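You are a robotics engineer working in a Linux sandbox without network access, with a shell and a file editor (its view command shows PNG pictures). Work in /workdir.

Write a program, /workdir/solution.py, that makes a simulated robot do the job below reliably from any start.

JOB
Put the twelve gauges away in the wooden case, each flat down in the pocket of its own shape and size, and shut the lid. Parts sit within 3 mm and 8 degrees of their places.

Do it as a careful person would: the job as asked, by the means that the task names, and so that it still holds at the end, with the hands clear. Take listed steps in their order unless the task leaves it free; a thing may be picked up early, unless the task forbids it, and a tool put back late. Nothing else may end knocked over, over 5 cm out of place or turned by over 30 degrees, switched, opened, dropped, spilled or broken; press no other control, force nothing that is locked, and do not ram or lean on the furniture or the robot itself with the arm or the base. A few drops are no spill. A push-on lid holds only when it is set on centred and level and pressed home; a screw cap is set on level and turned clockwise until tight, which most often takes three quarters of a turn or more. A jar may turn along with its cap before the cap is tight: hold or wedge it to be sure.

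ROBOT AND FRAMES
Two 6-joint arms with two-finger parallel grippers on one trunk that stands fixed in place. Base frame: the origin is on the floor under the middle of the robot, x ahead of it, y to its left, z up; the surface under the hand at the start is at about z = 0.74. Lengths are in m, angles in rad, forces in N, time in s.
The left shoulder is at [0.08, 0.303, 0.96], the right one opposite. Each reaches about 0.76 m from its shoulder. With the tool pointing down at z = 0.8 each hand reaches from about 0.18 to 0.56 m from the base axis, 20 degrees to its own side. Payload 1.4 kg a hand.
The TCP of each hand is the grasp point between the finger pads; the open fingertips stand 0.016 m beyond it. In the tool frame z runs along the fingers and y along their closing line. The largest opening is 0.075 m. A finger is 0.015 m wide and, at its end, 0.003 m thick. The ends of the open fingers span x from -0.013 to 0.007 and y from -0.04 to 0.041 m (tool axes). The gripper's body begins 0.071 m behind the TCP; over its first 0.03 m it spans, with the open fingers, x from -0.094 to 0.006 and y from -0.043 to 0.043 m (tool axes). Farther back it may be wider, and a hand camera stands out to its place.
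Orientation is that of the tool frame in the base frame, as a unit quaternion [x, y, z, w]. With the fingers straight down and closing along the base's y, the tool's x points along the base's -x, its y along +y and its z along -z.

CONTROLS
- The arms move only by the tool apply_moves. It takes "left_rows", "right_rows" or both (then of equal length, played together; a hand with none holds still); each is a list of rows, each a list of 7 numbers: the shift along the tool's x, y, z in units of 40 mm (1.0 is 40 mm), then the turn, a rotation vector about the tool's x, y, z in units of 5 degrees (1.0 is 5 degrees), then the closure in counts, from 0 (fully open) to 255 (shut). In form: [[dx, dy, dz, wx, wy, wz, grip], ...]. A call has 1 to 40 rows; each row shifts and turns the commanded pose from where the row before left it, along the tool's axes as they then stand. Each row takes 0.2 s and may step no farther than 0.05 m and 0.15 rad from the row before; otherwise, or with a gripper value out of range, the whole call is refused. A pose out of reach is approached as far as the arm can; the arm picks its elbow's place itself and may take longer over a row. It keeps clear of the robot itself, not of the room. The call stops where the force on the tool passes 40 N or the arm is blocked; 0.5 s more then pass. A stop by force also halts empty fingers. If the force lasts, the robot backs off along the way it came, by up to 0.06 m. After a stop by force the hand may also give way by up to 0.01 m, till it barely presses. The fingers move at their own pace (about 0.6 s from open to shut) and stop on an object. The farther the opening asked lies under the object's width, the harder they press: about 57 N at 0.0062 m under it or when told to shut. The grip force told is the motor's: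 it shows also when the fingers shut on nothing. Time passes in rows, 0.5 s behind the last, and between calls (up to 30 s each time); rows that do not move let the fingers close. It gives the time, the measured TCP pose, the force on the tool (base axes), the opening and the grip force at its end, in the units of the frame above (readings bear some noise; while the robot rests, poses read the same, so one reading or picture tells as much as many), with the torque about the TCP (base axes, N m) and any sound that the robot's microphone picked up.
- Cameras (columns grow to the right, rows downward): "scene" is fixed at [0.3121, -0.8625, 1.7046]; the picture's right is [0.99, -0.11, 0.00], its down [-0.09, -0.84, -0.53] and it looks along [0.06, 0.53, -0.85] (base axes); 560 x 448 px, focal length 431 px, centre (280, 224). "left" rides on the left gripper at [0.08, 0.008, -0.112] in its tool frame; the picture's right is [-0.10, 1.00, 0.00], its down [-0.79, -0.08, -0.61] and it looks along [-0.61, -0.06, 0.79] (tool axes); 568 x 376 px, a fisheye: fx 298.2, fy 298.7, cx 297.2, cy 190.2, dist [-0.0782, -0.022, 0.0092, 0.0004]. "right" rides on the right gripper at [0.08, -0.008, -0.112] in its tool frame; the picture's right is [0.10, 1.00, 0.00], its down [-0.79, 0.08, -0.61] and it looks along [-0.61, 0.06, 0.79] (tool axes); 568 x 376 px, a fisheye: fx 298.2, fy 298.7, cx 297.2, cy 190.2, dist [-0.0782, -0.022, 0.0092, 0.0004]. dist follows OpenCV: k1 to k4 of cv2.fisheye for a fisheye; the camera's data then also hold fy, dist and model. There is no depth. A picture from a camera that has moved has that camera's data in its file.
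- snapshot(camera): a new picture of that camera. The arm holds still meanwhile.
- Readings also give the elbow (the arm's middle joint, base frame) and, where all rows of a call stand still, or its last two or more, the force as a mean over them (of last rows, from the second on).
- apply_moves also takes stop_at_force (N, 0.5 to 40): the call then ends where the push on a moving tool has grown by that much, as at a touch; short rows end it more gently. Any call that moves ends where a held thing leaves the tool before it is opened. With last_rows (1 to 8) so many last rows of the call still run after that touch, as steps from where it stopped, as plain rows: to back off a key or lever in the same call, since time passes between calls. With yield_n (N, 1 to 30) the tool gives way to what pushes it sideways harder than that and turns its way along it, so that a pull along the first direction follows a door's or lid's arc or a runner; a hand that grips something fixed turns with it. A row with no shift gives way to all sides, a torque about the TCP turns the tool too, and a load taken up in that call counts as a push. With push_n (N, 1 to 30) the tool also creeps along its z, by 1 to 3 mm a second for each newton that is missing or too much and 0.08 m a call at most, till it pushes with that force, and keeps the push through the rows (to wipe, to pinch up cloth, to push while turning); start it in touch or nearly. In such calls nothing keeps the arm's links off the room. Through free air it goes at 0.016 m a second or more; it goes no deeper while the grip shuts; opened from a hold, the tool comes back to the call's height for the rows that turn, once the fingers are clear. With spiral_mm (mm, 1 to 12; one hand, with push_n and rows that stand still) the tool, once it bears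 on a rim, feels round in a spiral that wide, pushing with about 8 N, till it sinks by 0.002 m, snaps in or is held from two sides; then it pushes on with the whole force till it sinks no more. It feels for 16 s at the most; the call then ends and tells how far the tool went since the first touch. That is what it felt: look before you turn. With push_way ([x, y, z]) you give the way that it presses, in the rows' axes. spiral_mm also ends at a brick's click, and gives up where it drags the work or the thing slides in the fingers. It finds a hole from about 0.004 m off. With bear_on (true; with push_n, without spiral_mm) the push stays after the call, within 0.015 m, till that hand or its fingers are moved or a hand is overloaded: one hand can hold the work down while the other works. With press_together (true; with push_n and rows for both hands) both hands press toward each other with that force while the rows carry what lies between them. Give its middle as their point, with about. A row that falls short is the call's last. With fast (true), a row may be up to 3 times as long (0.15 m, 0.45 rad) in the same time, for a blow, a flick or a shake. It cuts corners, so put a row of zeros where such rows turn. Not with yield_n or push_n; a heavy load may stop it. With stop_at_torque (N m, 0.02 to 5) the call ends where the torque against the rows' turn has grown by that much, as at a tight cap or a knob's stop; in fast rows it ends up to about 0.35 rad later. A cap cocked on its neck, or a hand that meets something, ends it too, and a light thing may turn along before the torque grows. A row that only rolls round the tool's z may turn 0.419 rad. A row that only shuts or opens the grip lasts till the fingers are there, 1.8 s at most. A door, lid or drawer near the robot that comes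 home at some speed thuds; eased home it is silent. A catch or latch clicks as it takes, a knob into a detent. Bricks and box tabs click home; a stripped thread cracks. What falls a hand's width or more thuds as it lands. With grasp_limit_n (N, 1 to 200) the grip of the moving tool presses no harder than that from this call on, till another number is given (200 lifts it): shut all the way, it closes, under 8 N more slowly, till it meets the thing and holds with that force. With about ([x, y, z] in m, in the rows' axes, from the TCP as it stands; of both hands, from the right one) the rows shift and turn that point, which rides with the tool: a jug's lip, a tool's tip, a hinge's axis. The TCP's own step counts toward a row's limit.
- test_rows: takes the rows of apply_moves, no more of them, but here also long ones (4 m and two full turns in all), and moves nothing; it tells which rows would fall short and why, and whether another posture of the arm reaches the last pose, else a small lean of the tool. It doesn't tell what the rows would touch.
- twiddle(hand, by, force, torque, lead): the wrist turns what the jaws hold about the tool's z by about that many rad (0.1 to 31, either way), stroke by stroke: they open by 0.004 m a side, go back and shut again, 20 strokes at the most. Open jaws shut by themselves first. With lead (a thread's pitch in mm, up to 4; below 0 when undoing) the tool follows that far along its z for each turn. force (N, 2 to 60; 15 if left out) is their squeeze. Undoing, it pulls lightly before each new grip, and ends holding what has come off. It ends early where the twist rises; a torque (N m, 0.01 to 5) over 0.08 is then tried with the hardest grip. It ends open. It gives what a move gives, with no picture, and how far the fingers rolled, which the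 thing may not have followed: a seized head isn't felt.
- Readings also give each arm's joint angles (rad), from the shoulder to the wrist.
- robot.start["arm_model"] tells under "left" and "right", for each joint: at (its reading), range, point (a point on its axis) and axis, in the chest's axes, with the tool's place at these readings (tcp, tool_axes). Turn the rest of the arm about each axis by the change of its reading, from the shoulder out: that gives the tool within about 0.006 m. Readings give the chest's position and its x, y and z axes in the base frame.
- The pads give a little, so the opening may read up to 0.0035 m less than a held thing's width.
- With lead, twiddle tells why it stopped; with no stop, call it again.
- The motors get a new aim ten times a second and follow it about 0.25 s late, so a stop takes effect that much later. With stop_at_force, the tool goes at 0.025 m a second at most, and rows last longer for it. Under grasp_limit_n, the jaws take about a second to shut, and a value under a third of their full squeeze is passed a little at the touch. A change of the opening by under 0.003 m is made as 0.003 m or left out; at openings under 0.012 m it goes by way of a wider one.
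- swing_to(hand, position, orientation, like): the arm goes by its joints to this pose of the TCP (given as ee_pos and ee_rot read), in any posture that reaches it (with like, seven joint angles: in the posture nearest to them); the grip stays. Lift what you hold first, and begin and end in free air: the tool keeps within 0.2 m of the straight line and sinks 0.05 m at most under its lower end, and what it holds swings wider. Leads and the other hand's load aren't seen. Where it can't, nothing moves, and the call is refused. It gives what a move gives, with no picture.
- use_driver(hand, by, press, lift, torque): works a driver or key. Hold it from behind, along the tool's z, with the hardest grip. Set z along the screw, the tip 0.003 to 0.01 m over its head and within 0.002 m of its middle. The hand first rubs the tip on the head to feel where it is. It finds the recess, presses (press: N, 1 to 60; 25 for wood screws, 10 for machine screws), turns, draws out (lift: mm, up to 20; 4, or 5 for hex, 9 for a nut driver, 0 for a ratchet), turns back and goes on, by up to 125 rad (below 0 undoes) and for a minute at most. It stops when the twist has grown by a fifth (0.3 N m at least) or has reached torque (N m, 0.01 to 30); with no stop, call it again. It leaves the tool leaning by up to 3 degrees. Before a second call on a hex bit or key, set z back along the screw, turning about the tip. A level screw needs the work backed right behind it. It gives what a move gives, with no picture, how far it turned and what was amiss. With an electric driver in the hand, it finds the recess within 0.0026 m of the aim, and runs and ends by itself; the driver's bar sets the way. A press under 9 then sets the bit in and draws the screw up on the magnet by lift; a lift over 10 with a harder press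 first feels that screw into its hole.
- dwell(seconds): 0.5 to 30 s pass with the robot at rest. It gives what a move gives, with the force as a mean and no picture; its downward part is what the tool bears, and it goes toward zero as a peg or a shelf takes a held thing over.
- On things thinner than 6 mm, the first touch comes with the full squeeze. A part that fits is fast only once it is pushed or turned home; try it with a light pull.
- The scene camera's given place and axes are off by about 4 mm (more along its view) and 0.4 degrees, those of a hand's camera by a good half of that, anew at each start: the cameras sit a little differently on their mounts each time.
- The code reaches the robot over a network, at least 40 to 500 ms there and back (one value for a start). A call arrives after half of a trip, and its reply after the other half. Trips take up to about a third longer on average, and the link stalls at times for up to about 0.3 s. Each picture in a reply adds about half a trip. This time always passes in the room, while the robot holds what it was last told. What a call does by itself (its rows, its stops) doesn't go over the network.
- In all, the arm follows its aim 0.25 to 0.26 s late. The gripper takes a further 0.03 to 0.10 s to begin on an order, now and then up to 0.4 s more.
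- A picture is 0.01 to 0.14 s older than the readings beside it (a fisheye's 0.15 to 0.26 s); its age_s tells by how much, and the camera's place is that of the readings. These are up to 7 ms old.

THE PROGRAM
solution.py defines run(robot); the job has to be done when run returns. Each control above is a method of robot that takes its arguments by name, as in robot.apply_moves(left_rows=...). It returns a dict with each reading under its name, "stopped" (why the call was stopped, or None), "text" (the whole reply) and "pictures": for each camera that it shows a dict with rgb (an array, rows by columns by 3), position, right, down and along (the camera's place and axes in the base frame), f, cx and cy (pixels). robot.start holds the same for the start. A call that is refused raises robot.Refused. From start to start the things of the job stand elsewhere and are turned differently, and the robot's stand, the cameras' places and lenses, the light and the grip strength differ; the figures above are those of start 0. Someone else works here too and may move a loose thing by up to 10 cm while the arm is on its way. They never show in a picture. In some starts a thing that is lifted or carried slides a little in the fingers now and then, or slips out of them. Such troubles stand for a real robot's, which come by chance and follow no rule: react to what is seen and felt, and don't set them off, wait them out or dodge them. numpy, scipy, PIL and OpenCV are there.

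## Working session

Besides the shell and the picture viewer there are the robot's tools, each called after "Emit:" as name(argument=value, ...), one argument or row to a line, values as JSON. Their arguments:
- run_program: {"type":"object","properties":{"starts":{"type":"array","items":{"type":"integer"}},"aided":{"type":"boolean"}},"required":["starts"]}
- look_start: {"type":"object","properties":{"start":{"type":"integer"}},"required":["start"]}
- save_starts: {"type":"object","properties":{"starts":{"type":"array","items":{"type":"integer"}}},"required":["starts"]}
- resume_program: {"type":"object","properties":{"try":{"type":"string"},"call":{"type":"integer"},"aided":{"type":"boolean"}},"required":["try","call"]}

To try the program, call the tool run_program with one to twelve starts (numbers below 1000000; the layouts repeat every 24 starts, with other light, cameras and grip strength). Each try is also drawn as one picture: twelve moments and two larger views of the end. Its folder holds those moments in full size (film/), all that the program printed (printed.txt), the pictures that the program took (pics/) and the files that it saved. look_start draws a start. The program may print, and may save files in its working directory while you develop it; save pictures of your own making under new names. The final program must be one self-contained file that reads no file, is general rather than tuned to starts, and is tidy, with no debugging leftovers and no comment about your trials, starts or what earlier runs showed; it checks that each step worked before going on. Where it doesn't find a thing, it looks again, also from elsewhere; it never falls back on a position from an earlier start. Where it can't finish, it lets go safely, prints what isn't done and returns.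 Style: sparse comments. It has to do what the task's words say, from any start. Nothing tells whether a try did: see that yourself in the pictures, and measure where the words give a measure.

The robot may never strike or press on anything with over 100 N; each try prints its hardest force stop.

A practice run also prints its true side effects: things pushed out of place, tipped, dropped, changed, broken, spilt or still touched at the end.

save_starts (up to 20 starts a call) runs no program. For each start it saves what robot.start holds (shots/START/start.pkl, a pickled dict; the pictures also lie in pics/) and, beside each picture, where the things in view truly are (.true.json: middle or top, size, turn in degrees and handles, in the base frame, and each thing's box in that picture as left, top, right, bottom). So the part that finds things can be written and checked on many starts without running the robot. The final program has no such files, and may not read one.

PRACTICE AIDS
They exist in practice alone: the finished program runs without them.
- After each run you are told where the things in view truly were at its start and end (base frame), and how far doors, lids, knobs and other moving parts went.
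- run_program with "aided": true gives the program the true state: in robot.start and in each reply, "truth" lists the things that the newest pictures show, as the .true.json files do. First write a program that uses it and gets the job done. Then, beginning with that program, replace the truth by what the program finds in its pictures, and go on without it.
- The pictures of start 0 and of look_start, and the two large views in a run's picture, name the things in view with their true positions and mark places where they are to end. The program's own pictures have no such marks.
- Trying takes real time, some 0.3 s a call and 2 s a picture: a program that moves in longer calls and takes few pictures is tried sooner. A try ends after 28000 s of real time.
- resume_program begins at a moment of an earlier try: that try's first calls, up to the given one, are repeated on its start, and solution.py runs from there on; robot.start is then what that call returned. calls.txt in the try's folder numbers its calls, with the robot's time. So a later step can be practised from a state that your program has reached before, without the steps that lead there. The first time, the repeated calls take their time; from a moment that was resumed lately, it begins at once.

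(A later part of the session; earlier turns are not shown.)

```bash
cd /workdir && cat src/a_geometry.py src/b_kinematics.py
```

```text
"""Put twelve gauges into their pockets in the wooden case and shut the lid."""

import contextlib
import copy
import functools
import itertools
from dataclasses import dataclass

import cv2
import numpy as np
from scipy.optimize import linear_sum_assignment
from scipy.sparse.csgraph import dijkstra
from scipy.spatial.transform import Rotation

RANDOM = np.random.default_rng(0)


class Trouble(Exception):
    """A step did not work out; the caller may look again and retry."""


# ---------------------------------------------------------------- frames

def rot(axis, angle):
    angle = np.asarray(angle, float)
    i, j = (axis + 1) % 3, (axis + 2) % 3
    T = np.zeros(angle.shape + (4, 4))
    T[..., axis, axis] = T[..., 3, 3] = 1
    T[..., i, i] = T[..., j, j] = np.cos(angle)
    T[..., j, i] = np.sin(angle)
    T[..., i, j] = -T[..., j, i]
    return T


def shift(x, y, z):
    T = np.zeros(np.broadcast(x, y, z).shape + (4, 4)) + np.eye(4)
    T[..., 0, 3], T[..., 1, 3], T[..., 2, 3] = x, y, z
    return T


def up(height):
    return shift(0, 0, height)


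def flat(x, y, z, yaw):
    return shift(x, y, z) @ rot(2, yaw)


def inv(T):
    out = np.zeros_like(T)
    out[..., :3, :3] = np.swapaxes(T[..., :3, :3], -1, -2)
    out[..., :3, 3:] = -out[..., :3, :3] @ T[..., :3, 3:]
    out[..., 3, 3] = 1
    return out


def carry(T, points):
    return points @ np.swapaxes(T[..., :3, :3], -1, -2) + T[..., None, :3, 3]


def from_vector(v):
    T = shift(*v[:3])
    T[:3, :3] = cv2.Rodrigues(np.array(v[3:], float))[0]
    return T


def to_vector(T):
    return np.concatenate([T[..., :3, 3], Rotation.from_matrix(T[..., :3, :3]).as_rotvec()], -1)


def yaw_of(T):
    return np.arctan2(T[..., 1, 0], T[..., 0, 0])


def lean_of(T):
    return np.arccos(np.clip(np.abs(T[..., 2, 2]), 0, 1))


def wrap(angle, period=2 * np.pi):
    return (angle + period / 2) % period - period / 2


def norm(v):
    return np.sqrt(np.sum(np.square(v), -1))


def unit(v):
    return v / (norm(v)[..., None] + 1e-12)


def corners(low, high):
    return np.array(list(itertools.product(*zip(low, high))))


def rectangle(length, width):
    return np.array([[-1, -1], [1, -1], [1, 1], [-1, 1]]) * [length / 2, width / 2]


def polygon(radius, count, phase=0.0):
    angles = phase + np.arange(count) * 2 * np.pi / count
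    return radius * np.c_[np.cos(angles), np.sin(angles)]


def normals_of(outline):
    return unit(np.roll(outline, -1, 0) - outline)[:, ::-1] * [1, -1]


def inset(outline, points):
    """How far points lie inside a convex outline."""
    normals = normals_of(outline)
    return np.min(np.sum(outline * normals, 1) - points[..., :2] @ normals.T, -1)


# ---------------------------------------------------------------- the things

TABLE = 0.74
RIM = TABLE + 0.032
INSERT = -0.003
POCKET_DEPTH = 0.009
PLAY = 0.001
CASE_BOX = (-0.165, -0.105, -0.032), (0.165, 0.105, 0.0)
LID_BOX = (-0.165, -0.212, 0.0), (0.165, -0.002, 0.040)
TAB_BOX = (-0.025, -0.229, 0.011), (0.025, -0.212, 0.017)
LID_OPEN = np.radians(112)


def lid_frame(angle):
    return shift(0, 0.107, 0) @ rot(0, -np.asarray(angle))


@dataclass(frozen=True, eq=False)
class Gauge:
    """Its frame lies in the middle of its foot; `turns` counts the ways it fits its pocket."""
    name: str
    shape: str
    finish: str
    outline: np.ndarray
    height: float
    pocket: tuple
    turns: int
    bore: float = 0.0
    balance: float = 0.0

    @property
    def round(self):
        return self.shape in ("ring", "ball")

    @property
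    def radius(self):
        return norm(self.outline).max()

    @property
    def box(self):
        return (*self.outline.min(0), 0.0), (*self.outline.max(0), self.height)

    @property
    def weight(self):
        area = cv2.contourArea(self.outline.astype(np.float32)) - np.pi * self.bore ** 2
        volume = area * self.height * {"ball": 0.67, "vee": 0.87}.get(self.shape, 1)
        return 9.81 * volume * (3900 if self.finish == "white" else 7900)

    @property
    def depth(self):
        return 0.245 * self.height if self.shape == "ball" else POCKET_DEPTH

    @property
    def seat(self):
        return shift(*self.pocket, INSERT - self.depth)


def block(name, length, pocket):
    return Gauge(name + " gauge block", "prism", "steel", rectangle(length, 0.024), 0.024, pocket, 2)


def ring(name, outer, inner, pocket):
    return Gauge(name + " ring gauge", "ring", "black", polygon(outer / 2, 24), 0.024, pocket, 24, inner / 2)


def ball(name, finish, size, pocket):
    return Gauge(name + " master sphere", "ball", finish, polygon(size / 2, 24), size, pocket, 24)


WEDGE = np.array([[-0.026, -0.012], [0.026, -0.012], [0.002, 0.012], [-0.026, 0.012]])
GAUGES = (
    block("long", 0.058, (-0.108, -0.068)),
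    block("medium", 0.04267, (-0.022, -0.068)),
    block("short", 0.032, (0.045, -0.068)),
    Gauge("vee block", "vee", "black", rectangle(0.044, 0.032), 0.028, (0.116, -0.064), 2),
    ring("large", 0.058, 0.04267, (-0.112, -0.005)),
    ring("medium", 0.047, 0.030, (-0.026, -0.005)),
    ring("small", 0.036, 0.020, (0.046, -0.005)),
    Gauge("hexagon gauge", "prism", "steel", polygon(0.02078, 6, np.pi / 6), 0.024, (0.116, 0.0), 6),
    Gauge("angle gauge", "prism", "brass", WEDGE, 0.024, (0.116, 0.066), 1, balance=-0.007),
    ball("large", "white", 0.04267, (-0.112, 0.068)),
    ball("medium", "steel", 0.035, (-0.036, 0.068)),
    ball("small", "brass", 0.028, (0.036, 0.068)),
)
REST = Gauge("sphere rest", "prism", "black", rectangle(0.17, 0.044), 0.012, None, 2)
# ---------------------------------------------------------------- kinematics

SIDES = {"left": 1, "right": -1}
UPPER_ARM, FOREARM, ELBOW_BEND, WRIST = 0.264, 0.25224, 0.24018, 0.0739
WRIST_TO_TCP = np.array([0.044, 0.0, 0.1664])
JOINT_LOW = np.array([-1.7, -0.8, 0.42, -1.47, -1.42, -1.99])
JOINT_HIGH = np.array([1.7, 1.95, 2.75, 1.47, 1.42, 1.99])
JOINT_STOPS = np.array([[-2.0, -1.2, 0.26, -1.56, -1.56, -2.085], [2.0, 2.05, 2.9, 1.56, 1.56, 2.085]])
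WIDE = 0.075
PINCH = np.array([-0.001, 0.0, 0.008])


def shoulder(side):
    return np.array([0.06, 0.3 * side, 0.96])


def links(side, q):
    """Frames of the upper arm, forearm, wrist and tool."""
    upper = flat(*shoulder(side), q[..., 0]) @ shift(0.02, 0, 0) @ rot(1, q[..., 1])
    fore = upper @ up(UPPER_ARM) @ rot(1, q[..., 2] - ELBOW_BEND)
    wrist = fore @ up(FOREARM) @ rot(1, q[..., 3] + ELBOW_BEND)
    tool = wrist @ up(WRIST) @ rot(0, q[..., 4]) @ rot(2, q[..., 5]) @ shift(*WRIST_TO_TCP)
    return upper, fore, wrist, tool


def forward(side, q):
    return links(side, np.asarray(q))[3]


def inverse(side, T):
    """Joint angles for tool poses; a pose out of reach gives an elbow beyond its limit."""
    w = T[..., :3, 3] - T[..., :3, :3] @ WRIST_TO_TCP - shoulder(side)
    swing = np.arctan2(w[..., 1], w[..., 0])
    R = rot(2, -swing) @ T
    pitch = np.arctan2(R[..., 0, 2], R[..., 2, 2]) % (2 * np.pi)
    out = norm(w[..., :2]) - 0.02 - WRIST * np.sin(pitch)
    rise = w[..., 2] - WRIST * np.cos(pitch)
    cosine = (out ** 2 + rise ** 2 - UPPER_ARM ** 2 - FOREARM ** 2) / (2 * UPPER_ARM * FOREARM)
    bend = np.arccos(np.clip(cosine, -1, 1))
    lift = np.arctan2(out, rise) - np.arctan2(FOREARM * np.sin(bend), UPPER_ARM + FOREARM * np.cos(bend))
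    elbow = bend + ELBOW_BEND
    return np.stack([swing, lift, elbow, pitch - lift - elbow, -np.arcsin(np.clip(R[..., 1, 2], -1, 1)),
                     np.arctan2(R[..., 1, 0], R[..., 1, 1])], -1)


def aim(yaw, tilt, bank=0.0):
    """Tool pose about its pinch point: fingers down, then tilted toward `yaw` and banked sideways."""
    return rot(2, yaw) @ rot(0, bank) @ rot(1, np.pi - np.asarray(tilt)) @ shift(*-PINCH)


def grid(*axes):
    return [a.ravel() for a in np.meshgrid(*axes, indexing="ij")]


# ---------------------------------------------------------------- clearance

LINK_BALLS = (
    np.array([[0, 0, 0.13, 0.045], [0, 0, 0.2, 0.047], [0, 0, 0.264, 0.055]]),
    np.array([[-0.05, 0, 0.05, 0.05], [-0.036, 0, 0.105, 0.043], [-0.024, 0, 0.155, 0.042],
              [-0.012, 0, 0.205, 0.044]]),
    np.array([[0, 0, 0, 0.046], [-0.07, 0, 0.072, 0.049], [0, 0, 0.06, 0.04]]),
)
HAND_BALLS = np.array([
    [-0.044, 0, -0.125, 0.038], [-0.074, 0.026, -0.082, 0.029], [-0.074, -0.026, -0.082, 0.029],
    [-0.014, 0.026, -0.082, 0.029], [-0.014, -0.026, -0.082, 0.029], [0.008, 0, -0.122, 0.014],
    [0.032, 0, -0.121, 0.014], [0.056, 0, -0.12, 0.014], [0.086, 0, -0.12, 0.021]])
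# x, distance from the pad, z, radius
FINGER_BALLS = np.array([
    [0.002, 0.001, 0.0125, 0.0035], [0.003, 0.002, 0.0, 0.0035], [-0.01, 0.002, 0.0, 0.0035],
    [0.002, 0.004, -0.015, 0.006], [-0.02, 0.004, -0.015, 0.006], [-0.001, 0.008, -0.032, 0.01],
    [-0.03, 0.006, -0.032, 0.01], [-0.005, 0.012, -0.055, 0.017], [-0.031, 0.012, -0.057, 0.016],
    [-0.057, 0.011, -0.059, 0.016], [-0.083, 0.01, -0.062, 0.016]])
TRUNK_BOXES = (((-0.08, -0.435, 0.785), (0.168, 0.435, 0.848)), ((-0.08, -0.04, 0.8), (0.01, 0.04, 1.8)),
               ((0.01, 0.25, 0.8), (0.125, 0.35, 1.01)), ((0.01, -0.35, 0.8), (0.125, -0.25, 1.01)))


def arm_balls(side, q, opening, load=None):
    """Centres and radii of balls that cover the arm and what it holds."""
    fingers = [(FINGER_BALLS + [0, opening / 2, 0, 0]) * [1, s, 1, 1] for s in (1, -1)]
    groups = LINK_BALLS + (np.vstack([HAND_BALLS, *fingers] + ([] if load is None else [load])),)
    centres = [carry(frame, group[:, :3]) for frame, group in zip(links(side, q), groups)]
    return np.concatenate(centres, -2), np.concatenate([group[:, 3] for group in groups])


def load_balls(gauge, in_hand):
    if gauge.shape == "ball":
        return np.c_[carry(in_hand, np.array([[0, 0, gauge.radius]])), gauge.radius]
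    outline = gauge.outline[::3] if gauge.round else gauge.outline
    points = np.c_[outline - 0.006 * unit(outline), np.full(len(outline), 0.008)]
    return np.c_[carry(in_hand, points), np.full(len(points), 0.008)]


@dataclass
class Solid:
    """A box, or the upright cylinder inside it."""
    frame: np.ndarray
    box: tuple
    round: bool = False

    def distance(self, points):
        low, high = np.array(self.box)
        local = np.abs(carry(inv(self.frame), points.reshape(-1, 3)) - (low + high) / 2).T
        if self.round:
            local[0], local[1] = np.hypot(local[0], local[1]), -1
        gap = local - (high - low)[:, None] / 2
        outside = np.sqrt(np.sum(np.maximum(gap, 0) ** 2, 0))
        return (outside + np.minimum(gap.max(0), 0)).reshape(points.shape[:-1])

    def corners(self):
        return carry(self.frame, corners(*self.box))


@dataclass
class Walls:
    outline: np.ndarray

    def distance(self, points):
        return inset(self.outline, points)


def case_solids(case, lid_angle):
    lid = case @ lid_frame(lid_angle)
    return [Solid(case, CASE_BOX), Solid(lid, LID_BOX), Solid(lid, TAB_BOX)]


TRUNK = [Solid(np.eye(4), box) for box in TRUNK_BOXES]


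@dataclass
class Space:
    """What one arm has to keep clear of."""
    side: int
    solids: list
    opening: float = WIDE
    load: np.ndarray = None
    other_arm: tuple = None

    def gaps(self, q):
        """Distances of the arm from the table and from everything else."""
        centres, radii = arm_balls(self.side, q, self.opening, self.load)
        nearest = np.min([solid.distance(centres) for solid in self.solids], 0)
        nearest[:, 3:] = np.min([nearest[:, 3:]] + [solid.distance(centres[:, 3:]) for solid in TRUNK], 0)
        own = norm(centres[:, 10:, None] - centres[:, None, :6]) - radii[:6]
        nearest[:, 10:] = np.minimum(nearest[:, 10:], own.min(2) + 0.012)
        if self.other_arm is not None:
            others, sizes = self.other_arm
            squares = np.sum(centres ** 2, -1)[..., None] + np.sum(others ** 2, -1) - 2 * centres @ others.T
            nearest = np.minimum(nearest, (np.sqrt(np.abs(squares)) - sizes).min(2) - 0.01)
        return (centres[..., 2] - radii).min(1) - TABLE, (nearest - radii).min(1)

    def clearance(self, q):
        return np.minimum(*self.gaps(q))

    def headroom(self, q):
        """Clearance for travel, which keeps well above whatever lies on the table."""
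        table, rest = self.gaps(q)
        return np.minimum(0.3 * table, rest)
```

```bash
cd /workdir && cat src/c_belief.py src/e_scene.py
```

```text
# ---------------------------------------------------------------- estimation

# Mean and spread, in mrad, of the terms by which a joint's true angle differs from its reading.
JOINT_ERRORS = {
    "offset": ((0, 0, 0, 0, 0, 0), (15, 10, 25, 40, 35, 25)),
    "sag": ((0, 1, 4.5, 8, 18, 20), (1, 0.7, 3, 4, 10, 10)),
    "backlash": ((-2.6, -1.1, -1, -1, -1, -1.4), (0.7, 0.7, 0.7, 0.7, 0.7, 0.7)),
    "ripple": ((0, 0, 0, 0, 0, 0), (3.5, 4, 5, 5, 4, 5)),
}
LINK_MASSES = ((1.47, (0, 0, 0.132)), (0.98, (0, 0, 0.126)), (0.87, (0, 0, 0.064)), (0.7, (-0.04, 0, -0.09)))


def adjoint(T):
    R = T[:3, :3]
    return np.block([[R, np.cross(T[:3, 3], R.T).T], [np.zeros((3, 3)), R]])


def gravity_torque(q):
    frames = links(1, q[..., None, :] + 1e-5 * np.eye(7, 6))
    energy = sum(mass * frame[..., 2, :] @ (*at, 1) for (mass, at), frame in zip(LINK_MASSES, frames))
    return 9.81e5 * (energy[..., 6:] - energy[..., :6])


def on_table(position, turn, height=0.0):
    return np.array([position, position, height, 0, 0, turn])


class Belief:
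    """Kalman filter over the poses of things and cameras and the reading errors of the joints."""

    def __init__(self):
        self.slot, self.value, self.parent = {}, {}, {}
        self.reading, self.heading, self.force = {}, {}, {}
        self.P = np.zeros((0, 0))
        for hand in SIDES:
            self.heading[hand], self.force[hand] = np.zeros(6), np.zeros(3)
            for term, (mean, spread) in JOINT_ERRORS.items():
                self.put((hand, term), np.array(mean) / 1000, np.array(spread) / 1000)

    def put(self, name, value, spread, parent=None):
        if name not in self.slot:
            self.slot[name] = slice(len(self.P), len(self.P) + 6)
            self.P = np.pad(self.P, (0, 6))
        self.value[name], self.parent[name] = value, parent
        self.P[self.slot[name]] = self.P[:, self.slot[name]] = 0
        self.loosen(name, spread)

    def loosen(self, name, spread):
        self.P[self.slot[name], self.slot[name]] += np.diag(np.square(spread))

    def read(self, hand, q):
        step = np.abs(q - self.reading.get(hand, q))
        self.reading[hand] = q
        kept = np.exp(-step / 0.4 - np.minimum(5 * step, 0.03))
        slot = self.slot[hand, "ripple"]
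        self.value[hand, "ripple"] *= kept
        self.P[slot] *= kept[:, None]
        self.P[:, slot] *= kept
        self.loosen((hand, "ripple"), np.sqrt(1 - kept ** 2) * JOINT_ERRORS["ripple"][1] / 1000)

    def exerted(self, hand, q):
        """Joint torques that go into the force which the tool is meant to exert."""
        work = forward(SIDES[hand], q[..., None, :] + 1e-5 * np.eye(7, 6))[..., :3, 3] @ self.force[hand]
        return 1e5 * (work[..., :6] - work[..., 6:])

    def factors(self, hand, q, heading):
        return {"offset": 1, "sag": gravity_torque(q) - self.exerted(hand, q), "backlash": heading, "ripple": 1}

    def error(self, hand, q, heading=0):
        return sum(self.value[hand, term] * factor for term, factor in self.factors(hand, q, heading).items())

    def joints(self, hand):
        return self.reading[hand] + self.error(hand, self.reading[hand], self.heading[hand])

    def pose(self, name):
        if name is None:
            return np.eye(4)
        if name in SIDES:
            return forward(SIDES[name], self.joints(name))
        return self.pose(self.parent[name]) @ self.value[name]

    def twists(self, name):
        """How a frame moves in the room with each entry of the state."""
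        J = np.zeros((6, len(self.P)))
        if name in SIDES:
            nudged = forward(SIDES[name], self.joints(name) + 1e-6 * np.eye(6))
            screws = to_vector(nudged @ inv(self.pose(name))).T / 1e-6
            for term, factor in self.factors(name, self.reading[name], self.heading[name]).items():
                J[:, self.slot[name, term]] = screws * factor
        elif name is not None:
            J = self.twists(self.parent[name])
            J[:, self.slot[name]] = adjoint(self.pose(name))
        return J

    def relative(self, name, viewer):
        T = self.pose(name)
        return inv(self.pose(viewer)) @ T, adjoint(inv(T)) @ (self.twists(name) - self.twists(viewer))

    def attach(self, name, parent):
        T, H = self.relative(name, parent)
        change = np.eye(len(self.P))
        change[self.slot[name]] = H
        self.P = change @ self.P @ change.T
        self.value[name], self.parent[name] = T, parent

    def correct(self, H, surprise, noise):
        gain = np.linalg.solve(H @ self.P @ H.T + noise, H @ self.P).T
        step = gain @ surprise
        self.P -= gain @ H @ self.P
        self.P = (self.P + self.P.T) / 2
        for name, slot in self.slot.items():
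            value = self.value[name]
            self.value[name] = value + step[slot] if value.ndim == 1 else value @ from_vector(step[slot])
# ---------------------------------------------------------------- what is where

@dataclass(eq=False)
class Find:
    """Something on the table, with the evidence for each gauge that it may be."""
    votes: dict
    poses: dict
    weight: float = 0.0
    sharpest: float = 0.0

    @property
    def best(self):
        return max(self.votes, key=self.votes.get)

    @property
    def place(self):
        return self.poses[self.best][:3, 3]

    def add(self, matches, weight):
        for match in {match.gauge: match for match in reversed(matches)}.values():
            self.votes[match.gauge] = self.votes.get(match.gauge, 0) + weight * match.score
            if weight > 0.7 * self.sharpest or match.gauge not in self.poses:
                self.poses[match.gauge] = match.pose
        self.weight += weight
        self.sharpest = max(0.8 * self.sharpest, weight)


class Scene:
    def __init__(self, robot):
        self.robot = robot
        self.belief = Belief()
        self.arms = {name: Arm(robot, name, self.belief) for name in SIDES}
        self.mounts, self.finger_fits = {}, dict.fromkeys(SIDES, 0)
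        self.finds, self.lying, self.certain, self.seated, self.held = [], {}, set(), set(), None
        self.table_votes, self.covered = np.zeros((2, *FLOOR.shape[:2]))
        self.table, self.open_view = None, {}
        pictures = robot.start["pictures"]
        self.belief.put("scene camera", camera_pose(pictures["scene"]), [0.003, 0.003, 0.006, 0.005, 0.005, 0.005])
        for name, arm in self.arms.items():
            self.mounts[name] = inv(forward(arm.side, arm.reading)) @ camera_pose(pictures[name])
            self.belief.put(arm.camera, self.mounts[name], [0.0014, 0.0014, 0.0028, 0.004, 0.004, 0.004], name)
        for name in ("case", "room"):
            self.belief.put(name, np.eye(4), np.zeros(6))
        self.belief.put("lid", lid_frame(LID_OPEN), [0, 0, 0, 0.04, 0, 0], "case")

    @property
    def case(self):
        return self.belief.pose("case")

    @property
    def lid_angle(self):
        lid = self.belief.value["lid"]
        return np.arctan2(lid[1, 2], lid[1, 1])

    @property
    def unseated(self):
        return [gauge for gauge in GAUGES if gauge not in self.seated]

    def poses(self, case):
        return self.lying | {gauge: case @ gauge.seat for gauge in GAUGES if gauge in self.seated}

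    def solids(self, but=(), case=None, lid_angle=None):
        """The obstacles as they are, or as they would be with the case or its lid moved."""
        case = self.case if case is None else case
        return [*case_solids(case, self.lid_angle if lid_angle is None else lid_angle), self.walls()] + [
            Solid(pose, gauge.box, gauge.round) for gauge, pose in self.poses(case).items() if gauge not in but]

    def gauge_hulls(self, but=()):
        poses = self.poses(self.case) | ({self.held: self.belief.pose("gauge")} if self.held else {})
        return [carry(pose, gauge_hull(gauge)) for gauge, pose in poses.items() if gauge not in but]

    def lid_hulls(self):
        return list(carry(self.belief.pose("lid"), np.array(lid_hulls())))

    def case_hulls(self):
        tiles = [corners((x - 0.055, y - 0.0525, -0.032), (x + 0.055, y + 0.0525, 0))
                 for x in (-0.11, 0, 0.11) for y in (-0.0525, 0.0525)]
        return list(carry(self.case, np.array(tiles))) + self.lid_hulls()

    def snap(self, camera, data=None):
        data = data or self.robot.snapshot(camera=camera)["pictures"][camera]
        picture = Picture(camera + " camera", data)
        hulls = []
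        for name, arm in self.arms.items():
            if name == camera:
                self.belief.read(name, inverse(arm.side, picture.pose @ inv(self.mounts[name])))
                if arm.opening > WIDE - 0.0005 and self.finger_fits[name] < 2:
                    self.track_fingers(picture, arm)
                hulls += [carry(arm.pose, part) for part in hand_hulls(arm.side, arm.opening)]
            else:
                hulls += [at + size * BALL for at, size in zip(*arm_balls(arm.side, arm.q, arm.opening))]
        if camera == "scene":
            hulls += [solid.corners() for solid in TRUNK]
        picture.pose = self.belief.pose(picture.camera)
        picture.clear = picture.without(hulls)
        picture.balance()
        if camera in self.arms and (camera not in self.open_view or self.arms[camera].opening > WIDE - 0.002):
            self.open_view[camera] = copy.copy(picture)
        return picture

    def expect(self, picture, name):
        T, H = self.belief.relative(name, picture.camera)
        return T, H @ self.belief.P @ H.T

    def calibrated(self, picture):
        return np.trace(self.expect(picture, "case")[1][3:, 3:]) < 0.03 ** 2

    def accept(self, picture, name, fit, slack=np.zeros((6, 6))):
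        H = self.belief.relative(name, picture.camera)[1]
        room = self.belief.pose("room")
        self.belief.correct(fit.root @ H, fit.evidence, np.eye(6) + fit.root @ slack @ fit.root.T)
        picture.pose = self.belief.pose(picture.camera)
        drift = self.belief.pose("room") @ inv(room)
        for poses in [self.lying] + [find.poses for find in self.finds]:
            poses.update({gauge: drift @ pose for gauge, pose in poses.items()})

    def track_fingers(self, picture, arm):
        edges = open_hand_edges(arm.side)
        fit = fit_edges(picture, picture.clear, lambda eye: edges, *self.expect(picture, arm.name), (18, 10, 6, 3, 2))
        if fit.share > 0.8:
            self.accept(picture, arm.name, fit)
            self.finger_fits[arm.name] += 1

    def fit_case(self, picture, doubt=np.zeros(6)):
        T, prior = self.expect(picture, "case")
        prior = prior + np.diag(doubt ** 2)
        mask = picture.without(self.gauge_hulls() + self.lid_hulls())
        fit = fit_edges(picture, mask, case_edges, T, prior, (8, 4, 2.5, 2))
        if fit.share < 0.7 and fit.visible > 30:
            votes = felt_votes(picture, picture.clear)
            count = 16 if doubt.any() else 4
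            firsts = np.random.default_rng(0).multivariate_normal(np.zeros(6), prior, count)
            for first in firsts * np.minimum(np.c_[:count] / 2, 1):
                rough = fit_felt(picture, votes, T, prior, first)
                again = fit_edges(picture, picture.clear, case_edges, T, prior, (8, 6, 4, 2.5, 2), rough)
                fit = max(fit, again, key=lambda f: f.matched * f.share)
                if fit.share > 0.7:
                    break
        return fit

    def track_case(self, picture):
        fit = self.fit_case(picture)
        good = fit.matched > 35 and fit.share > 0.5
        if not good and fit.visible > 150:
            fit = self.fit_case(picture, on_table(0.04, 0.15))
            good = fit.matched > 100 and fit.share > 0.55
            self.belief.loosen("case", on_table(0.04, 0.15) * good)
        if good:
            self.accept(picture, "case", fit)
        return good

    def find_case(self, pictures):
        guess = guess_case(sum(seen_from_above(p, felt_votes(p, p.clear), RIM) for p in pictures))
        scores = []
        for pose in (guess, guess @ rot(2, np.pi)):
            self.belief.put("case", pose, on_table(0.03, 0.15))
            scores.append(sum(self.fit_case(picture).matched for picture in pictures))
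        self.belief.put("case", guess @ rot(2, np.pi * np.argmax(scores)), on_table(0.03, 0.15))
        self.belief.put("room", np.eye(4), np.zeros(6), "case")
        self.belief.attach("room", None)
        return any([self.track_case(picture) for picture in pictures])

    def track_lid(self, picture, doubt=0.0):
        """Measure the lid's angle, which may have changed by up to `doubt`."""
        self.belief.loosen("lid", [0, 0, 0, doubt, 0, 0])
        T, prior = self.expect(picture, "lid")
        turns = [turn for turn in np.arange(-30, 31) * 0.07
                 if abs(turn) <= doubt and -0.1 < self.lid_angle - turn < LID_OPEN + 0.1] or [0]
        fit = max((fit_edges(picture, picture.clear, lid_edges, T, prior, (14, 7, 3, 2), np.eye(6)[3] * turn)
                   for turn in turns), key=lambda f: f.score)
        good = fit.matched > 25 and fit.share > 0.35
        if good:
            self.accept(picture, "lid", fit, np.diag(np.square([0.001] * 3 + [0.006] * 3)))
        return good

    def fit_gauge(self, picture, gauge, strides=np.zeros((0, 6)), spans=()):
        """Fit a gauge where it is expected, and at up to `spans` of the `strides` from there."""
        eye, pose = picture.pose[:3, 3], self.belief.pose("gauge")
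        hulls = self.gauge_hulls([gauge, REST]) + (self.case_hulls() if pose[2, 3] < RIM - 0.018 else self.lid_hulls())
        mask = picture.without([hull for hull in hulls if norm(hull - eye).min() < norm(pose[:3, 3] - eye)
                                and not self.held])
        T, prior = self.expect(picture, "gauge")
        fit = functools.partial(fit_edges, picture, mask, functools.partial(gauge_edges, gauge), T)
        near, doubt = fit(prior, (5, 3, 2, 1.5)), 4 * strides.T @ strides
        if near.share > 0.85 or not spans:
            return near, 0
        firsts = np.column_stack(grid(*(np.arange(-span, span + 1) for span in spans))) @ strides
        rough = sorted((fit(prior + doubt, (6,), first) for first in firsts), key=lambda f: -f.score)
        far = max((fit(prior + doubt, (4, 2, 1.5), f.deviation) for f in rough[:5]), key=lambda f: f.score)
        return (far, doubt) if far.score > near.score + 0.1 * near.visible + 1 else (near, 0)

    def track_gauge(self, picture, gauge):
        strides, spans = np.eye(2, 6) * 0.0045, (2, 2)
        if self.held:
            slips = np.eye(6)[[0, 2, 4]] * np.c_[[0.004, 0.004, 0.12 * (gauge.shape != "ball")]]
            strides, spans = slips @ adjoint(inv(self.belief.value["gauge"]) @ shift(*PINCH)).T, (2, 1, 1)
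        fit, doubt = self.fit_gauge(picture, gauge, strides, spans)
        good = fit.share > 0.45 and fit.matched > 5
        if good:
            slot, sight = self.belief.slot["gauge"], inv(self.expect(picture, "gauge")[0])[:3, 3]
            self.belief.P[slot, slot] += doubt
            slack = np.diag(np.square([0.0002] * 3 + [0.012] * 3))
            slack[:3, :3] += 0.02 ** 2 * np.outer(sight, sight)
            self.accept(picture, "gauge", fit, slack)
        return good

    def look(self, camera):
        picture = self.snap(camera)
        self.track_case(picture)
        if self.held and self.belief.parent["gauge"] == camera:
            self.belief.loosen("gauge", [0.0003] * 3 + [0.003] * 3)
            self.track_gauge(picture, self.held)
        return picture

    def map_table(self, picture, mask):
        smooth = cv2.blur(picture.rgb, (3, 3))
        votes = np.where(is_table(smooth), smooth[..., 2] > 0.7 * TABLE_COLOUR[2], -0.7) * mask
        eye = picture.pose[:3, 3]
        steep = norm(FLOOR - eye[:2]) < 2 * (eye[2] - TABLE)
        self.table_votes += seen_from_above(picture, votes.astype(np.float32), TABLE) * steep
        region = cv2.morphologyEx((self.table_votes > 0.3).astype(np.uint8), cv2.MORPH_OPEN, disc(3))
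        labels = cv2.connectedComponents(region)[1]
        beside_case = labels[(norm(FLOOR - self.case[:2, 3]) < 0.25) & (labels > 0)]
        if len(beside_case):
            hull = cv2.convexHull(FLOOR[np.isin(labels, beside_case)].astype(np.float32))
            self.table = cv2.approxPolyDP(hull, 0.005, True)[:, 0].astype(float)

    def walls(self):
        """Walls may stand just beyond the table and the robot's own space."""
        floor = np.vstack([self.table, corners((-0.25, -0.42), (0.35, 0.42))]).astype(np.float32)
        return Walls(widened(cv2.convexHull(floor)[:, 0].astype(float), 0.06))

    def survey(self, picture):
        """Bring the list of things on the table up to date with a picture."""
        picture.pose = self.belief.pose(picture.camera)
        if not self.calibrated(picture):
            return
        mask = picture.without(self.case_hulls() + self.gauge_hulls(self.lying))
        self.map_table(picture, mask)
        self.covered = np.maximum(self.covered, view_quality(picture, mask, FLOOR.reshape(-1, 2)).reshape(self.covered.shape))
        busy = (picture.edges[0] > 0.9) & mask
        rows, columns = np.nonzero(busy)
        self.finds = [find for find in self.finds if not seen_bare(picture, mask, busy, find)]
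        busy[rows, columns] = inset(self.table, picture.ground(np.c_[columns, rows], TABLE)) > 0.012
        wanted = [gauge for gauge in (*GAUGES, REST) if gauge not in self.seated and gauge is not self.held]
        for matches in recognise(picture, gauge_evidence(picture, mask), busy, wanted):
            best = matches[0]
            near = [find for find in self.finds if (find.best is REST) == (best.gauge is REST)
                    and norm(find.place[:2] - best.pose[:2, 3]) < max(0.024, best.gauge.radius)]
            if not near:
                self.finds.append(Find({}, {}))
            shape = silhouette(picture, best.gauge, best.pose)
            visible = mask[shape].sum() / (shape.sum() + 1)
            weight = best.share * visible ** 4 / max(norm((picture.pose - best.pose)[:3, 3]), 0.15) * picture.focal[0]
            (near or self.finds)[-1].add(matches, weight / 1000)
        self.name_finds(wanted)

    def name_finds(self, wanted):
        votes = np.array([[find.votes.get(gauge, 0) / (find.weight + 0.1) for gauge in wanted] for find in self.finds])
        self.lying, self.certain = {}, set()
        for row, column in zip(*linear_sum_assignment(votes.reshape(-1, len(wanted)), True)):
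            if votes[row, column] > 0.7 * votes[row].max():
                self.lying[wanted[column]] = self.finds[row].poses[wanted[column]]
                if self.finds[row].weight > 0.35:
                    self.certain.add(wanted[column])

    def remember(self, gauge, pose):
        self.finds.append(Find({gauge: 1.0}, {gauge: pose}, 1.0))
        self.lying[gauge] = pose
        self.certain.add(gauge)

    def forget(self, gauge, place):
        self.finds = [find for find in self.finds if find.best is REST or norm(find.place - place) > 0.024]
        self.lying.pop(gauge, None)
        self.certain.discard(gauge)

    def distrust(self, place, radius):
        self.covered[norm(FLOOR - place[:2]) < radius] = 0


def view_quality(picture, mask, spots):
    """From 0 to 1: how well a gauge at each spot on the table would show."""
    points = raised(spots, TABLE + 0.012)
    sight = picture.pose[:3, 3] - points
    scale = picture.focal[0] / norm(sight)
    u, v = np.clip(picture.pixels(points), 0, np.array(mask.shape[::-1]) - 1).astype(int).T
    room = cv2.distanceTransform(mask, cv2.DIST_L2, 3)[v, u] / scale
    return np.clip(room / 0.015 - 0.6, 0, 1) * np.clip(scale * unit(sight)[:, 2] / 700, 0, 1)


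def seen_bare(picture, mask, busy, find):
    shape = cv2.dilate(silhouette(picture, find.best, find.poses[find.best]).astype(np.uint8), disc(3)) > 0
    return shape.sum() > 250 and mask[shape].mean() > 0.85 and busy[shape].sum() < 0.5 * np.sqrt(shape.sum())
```

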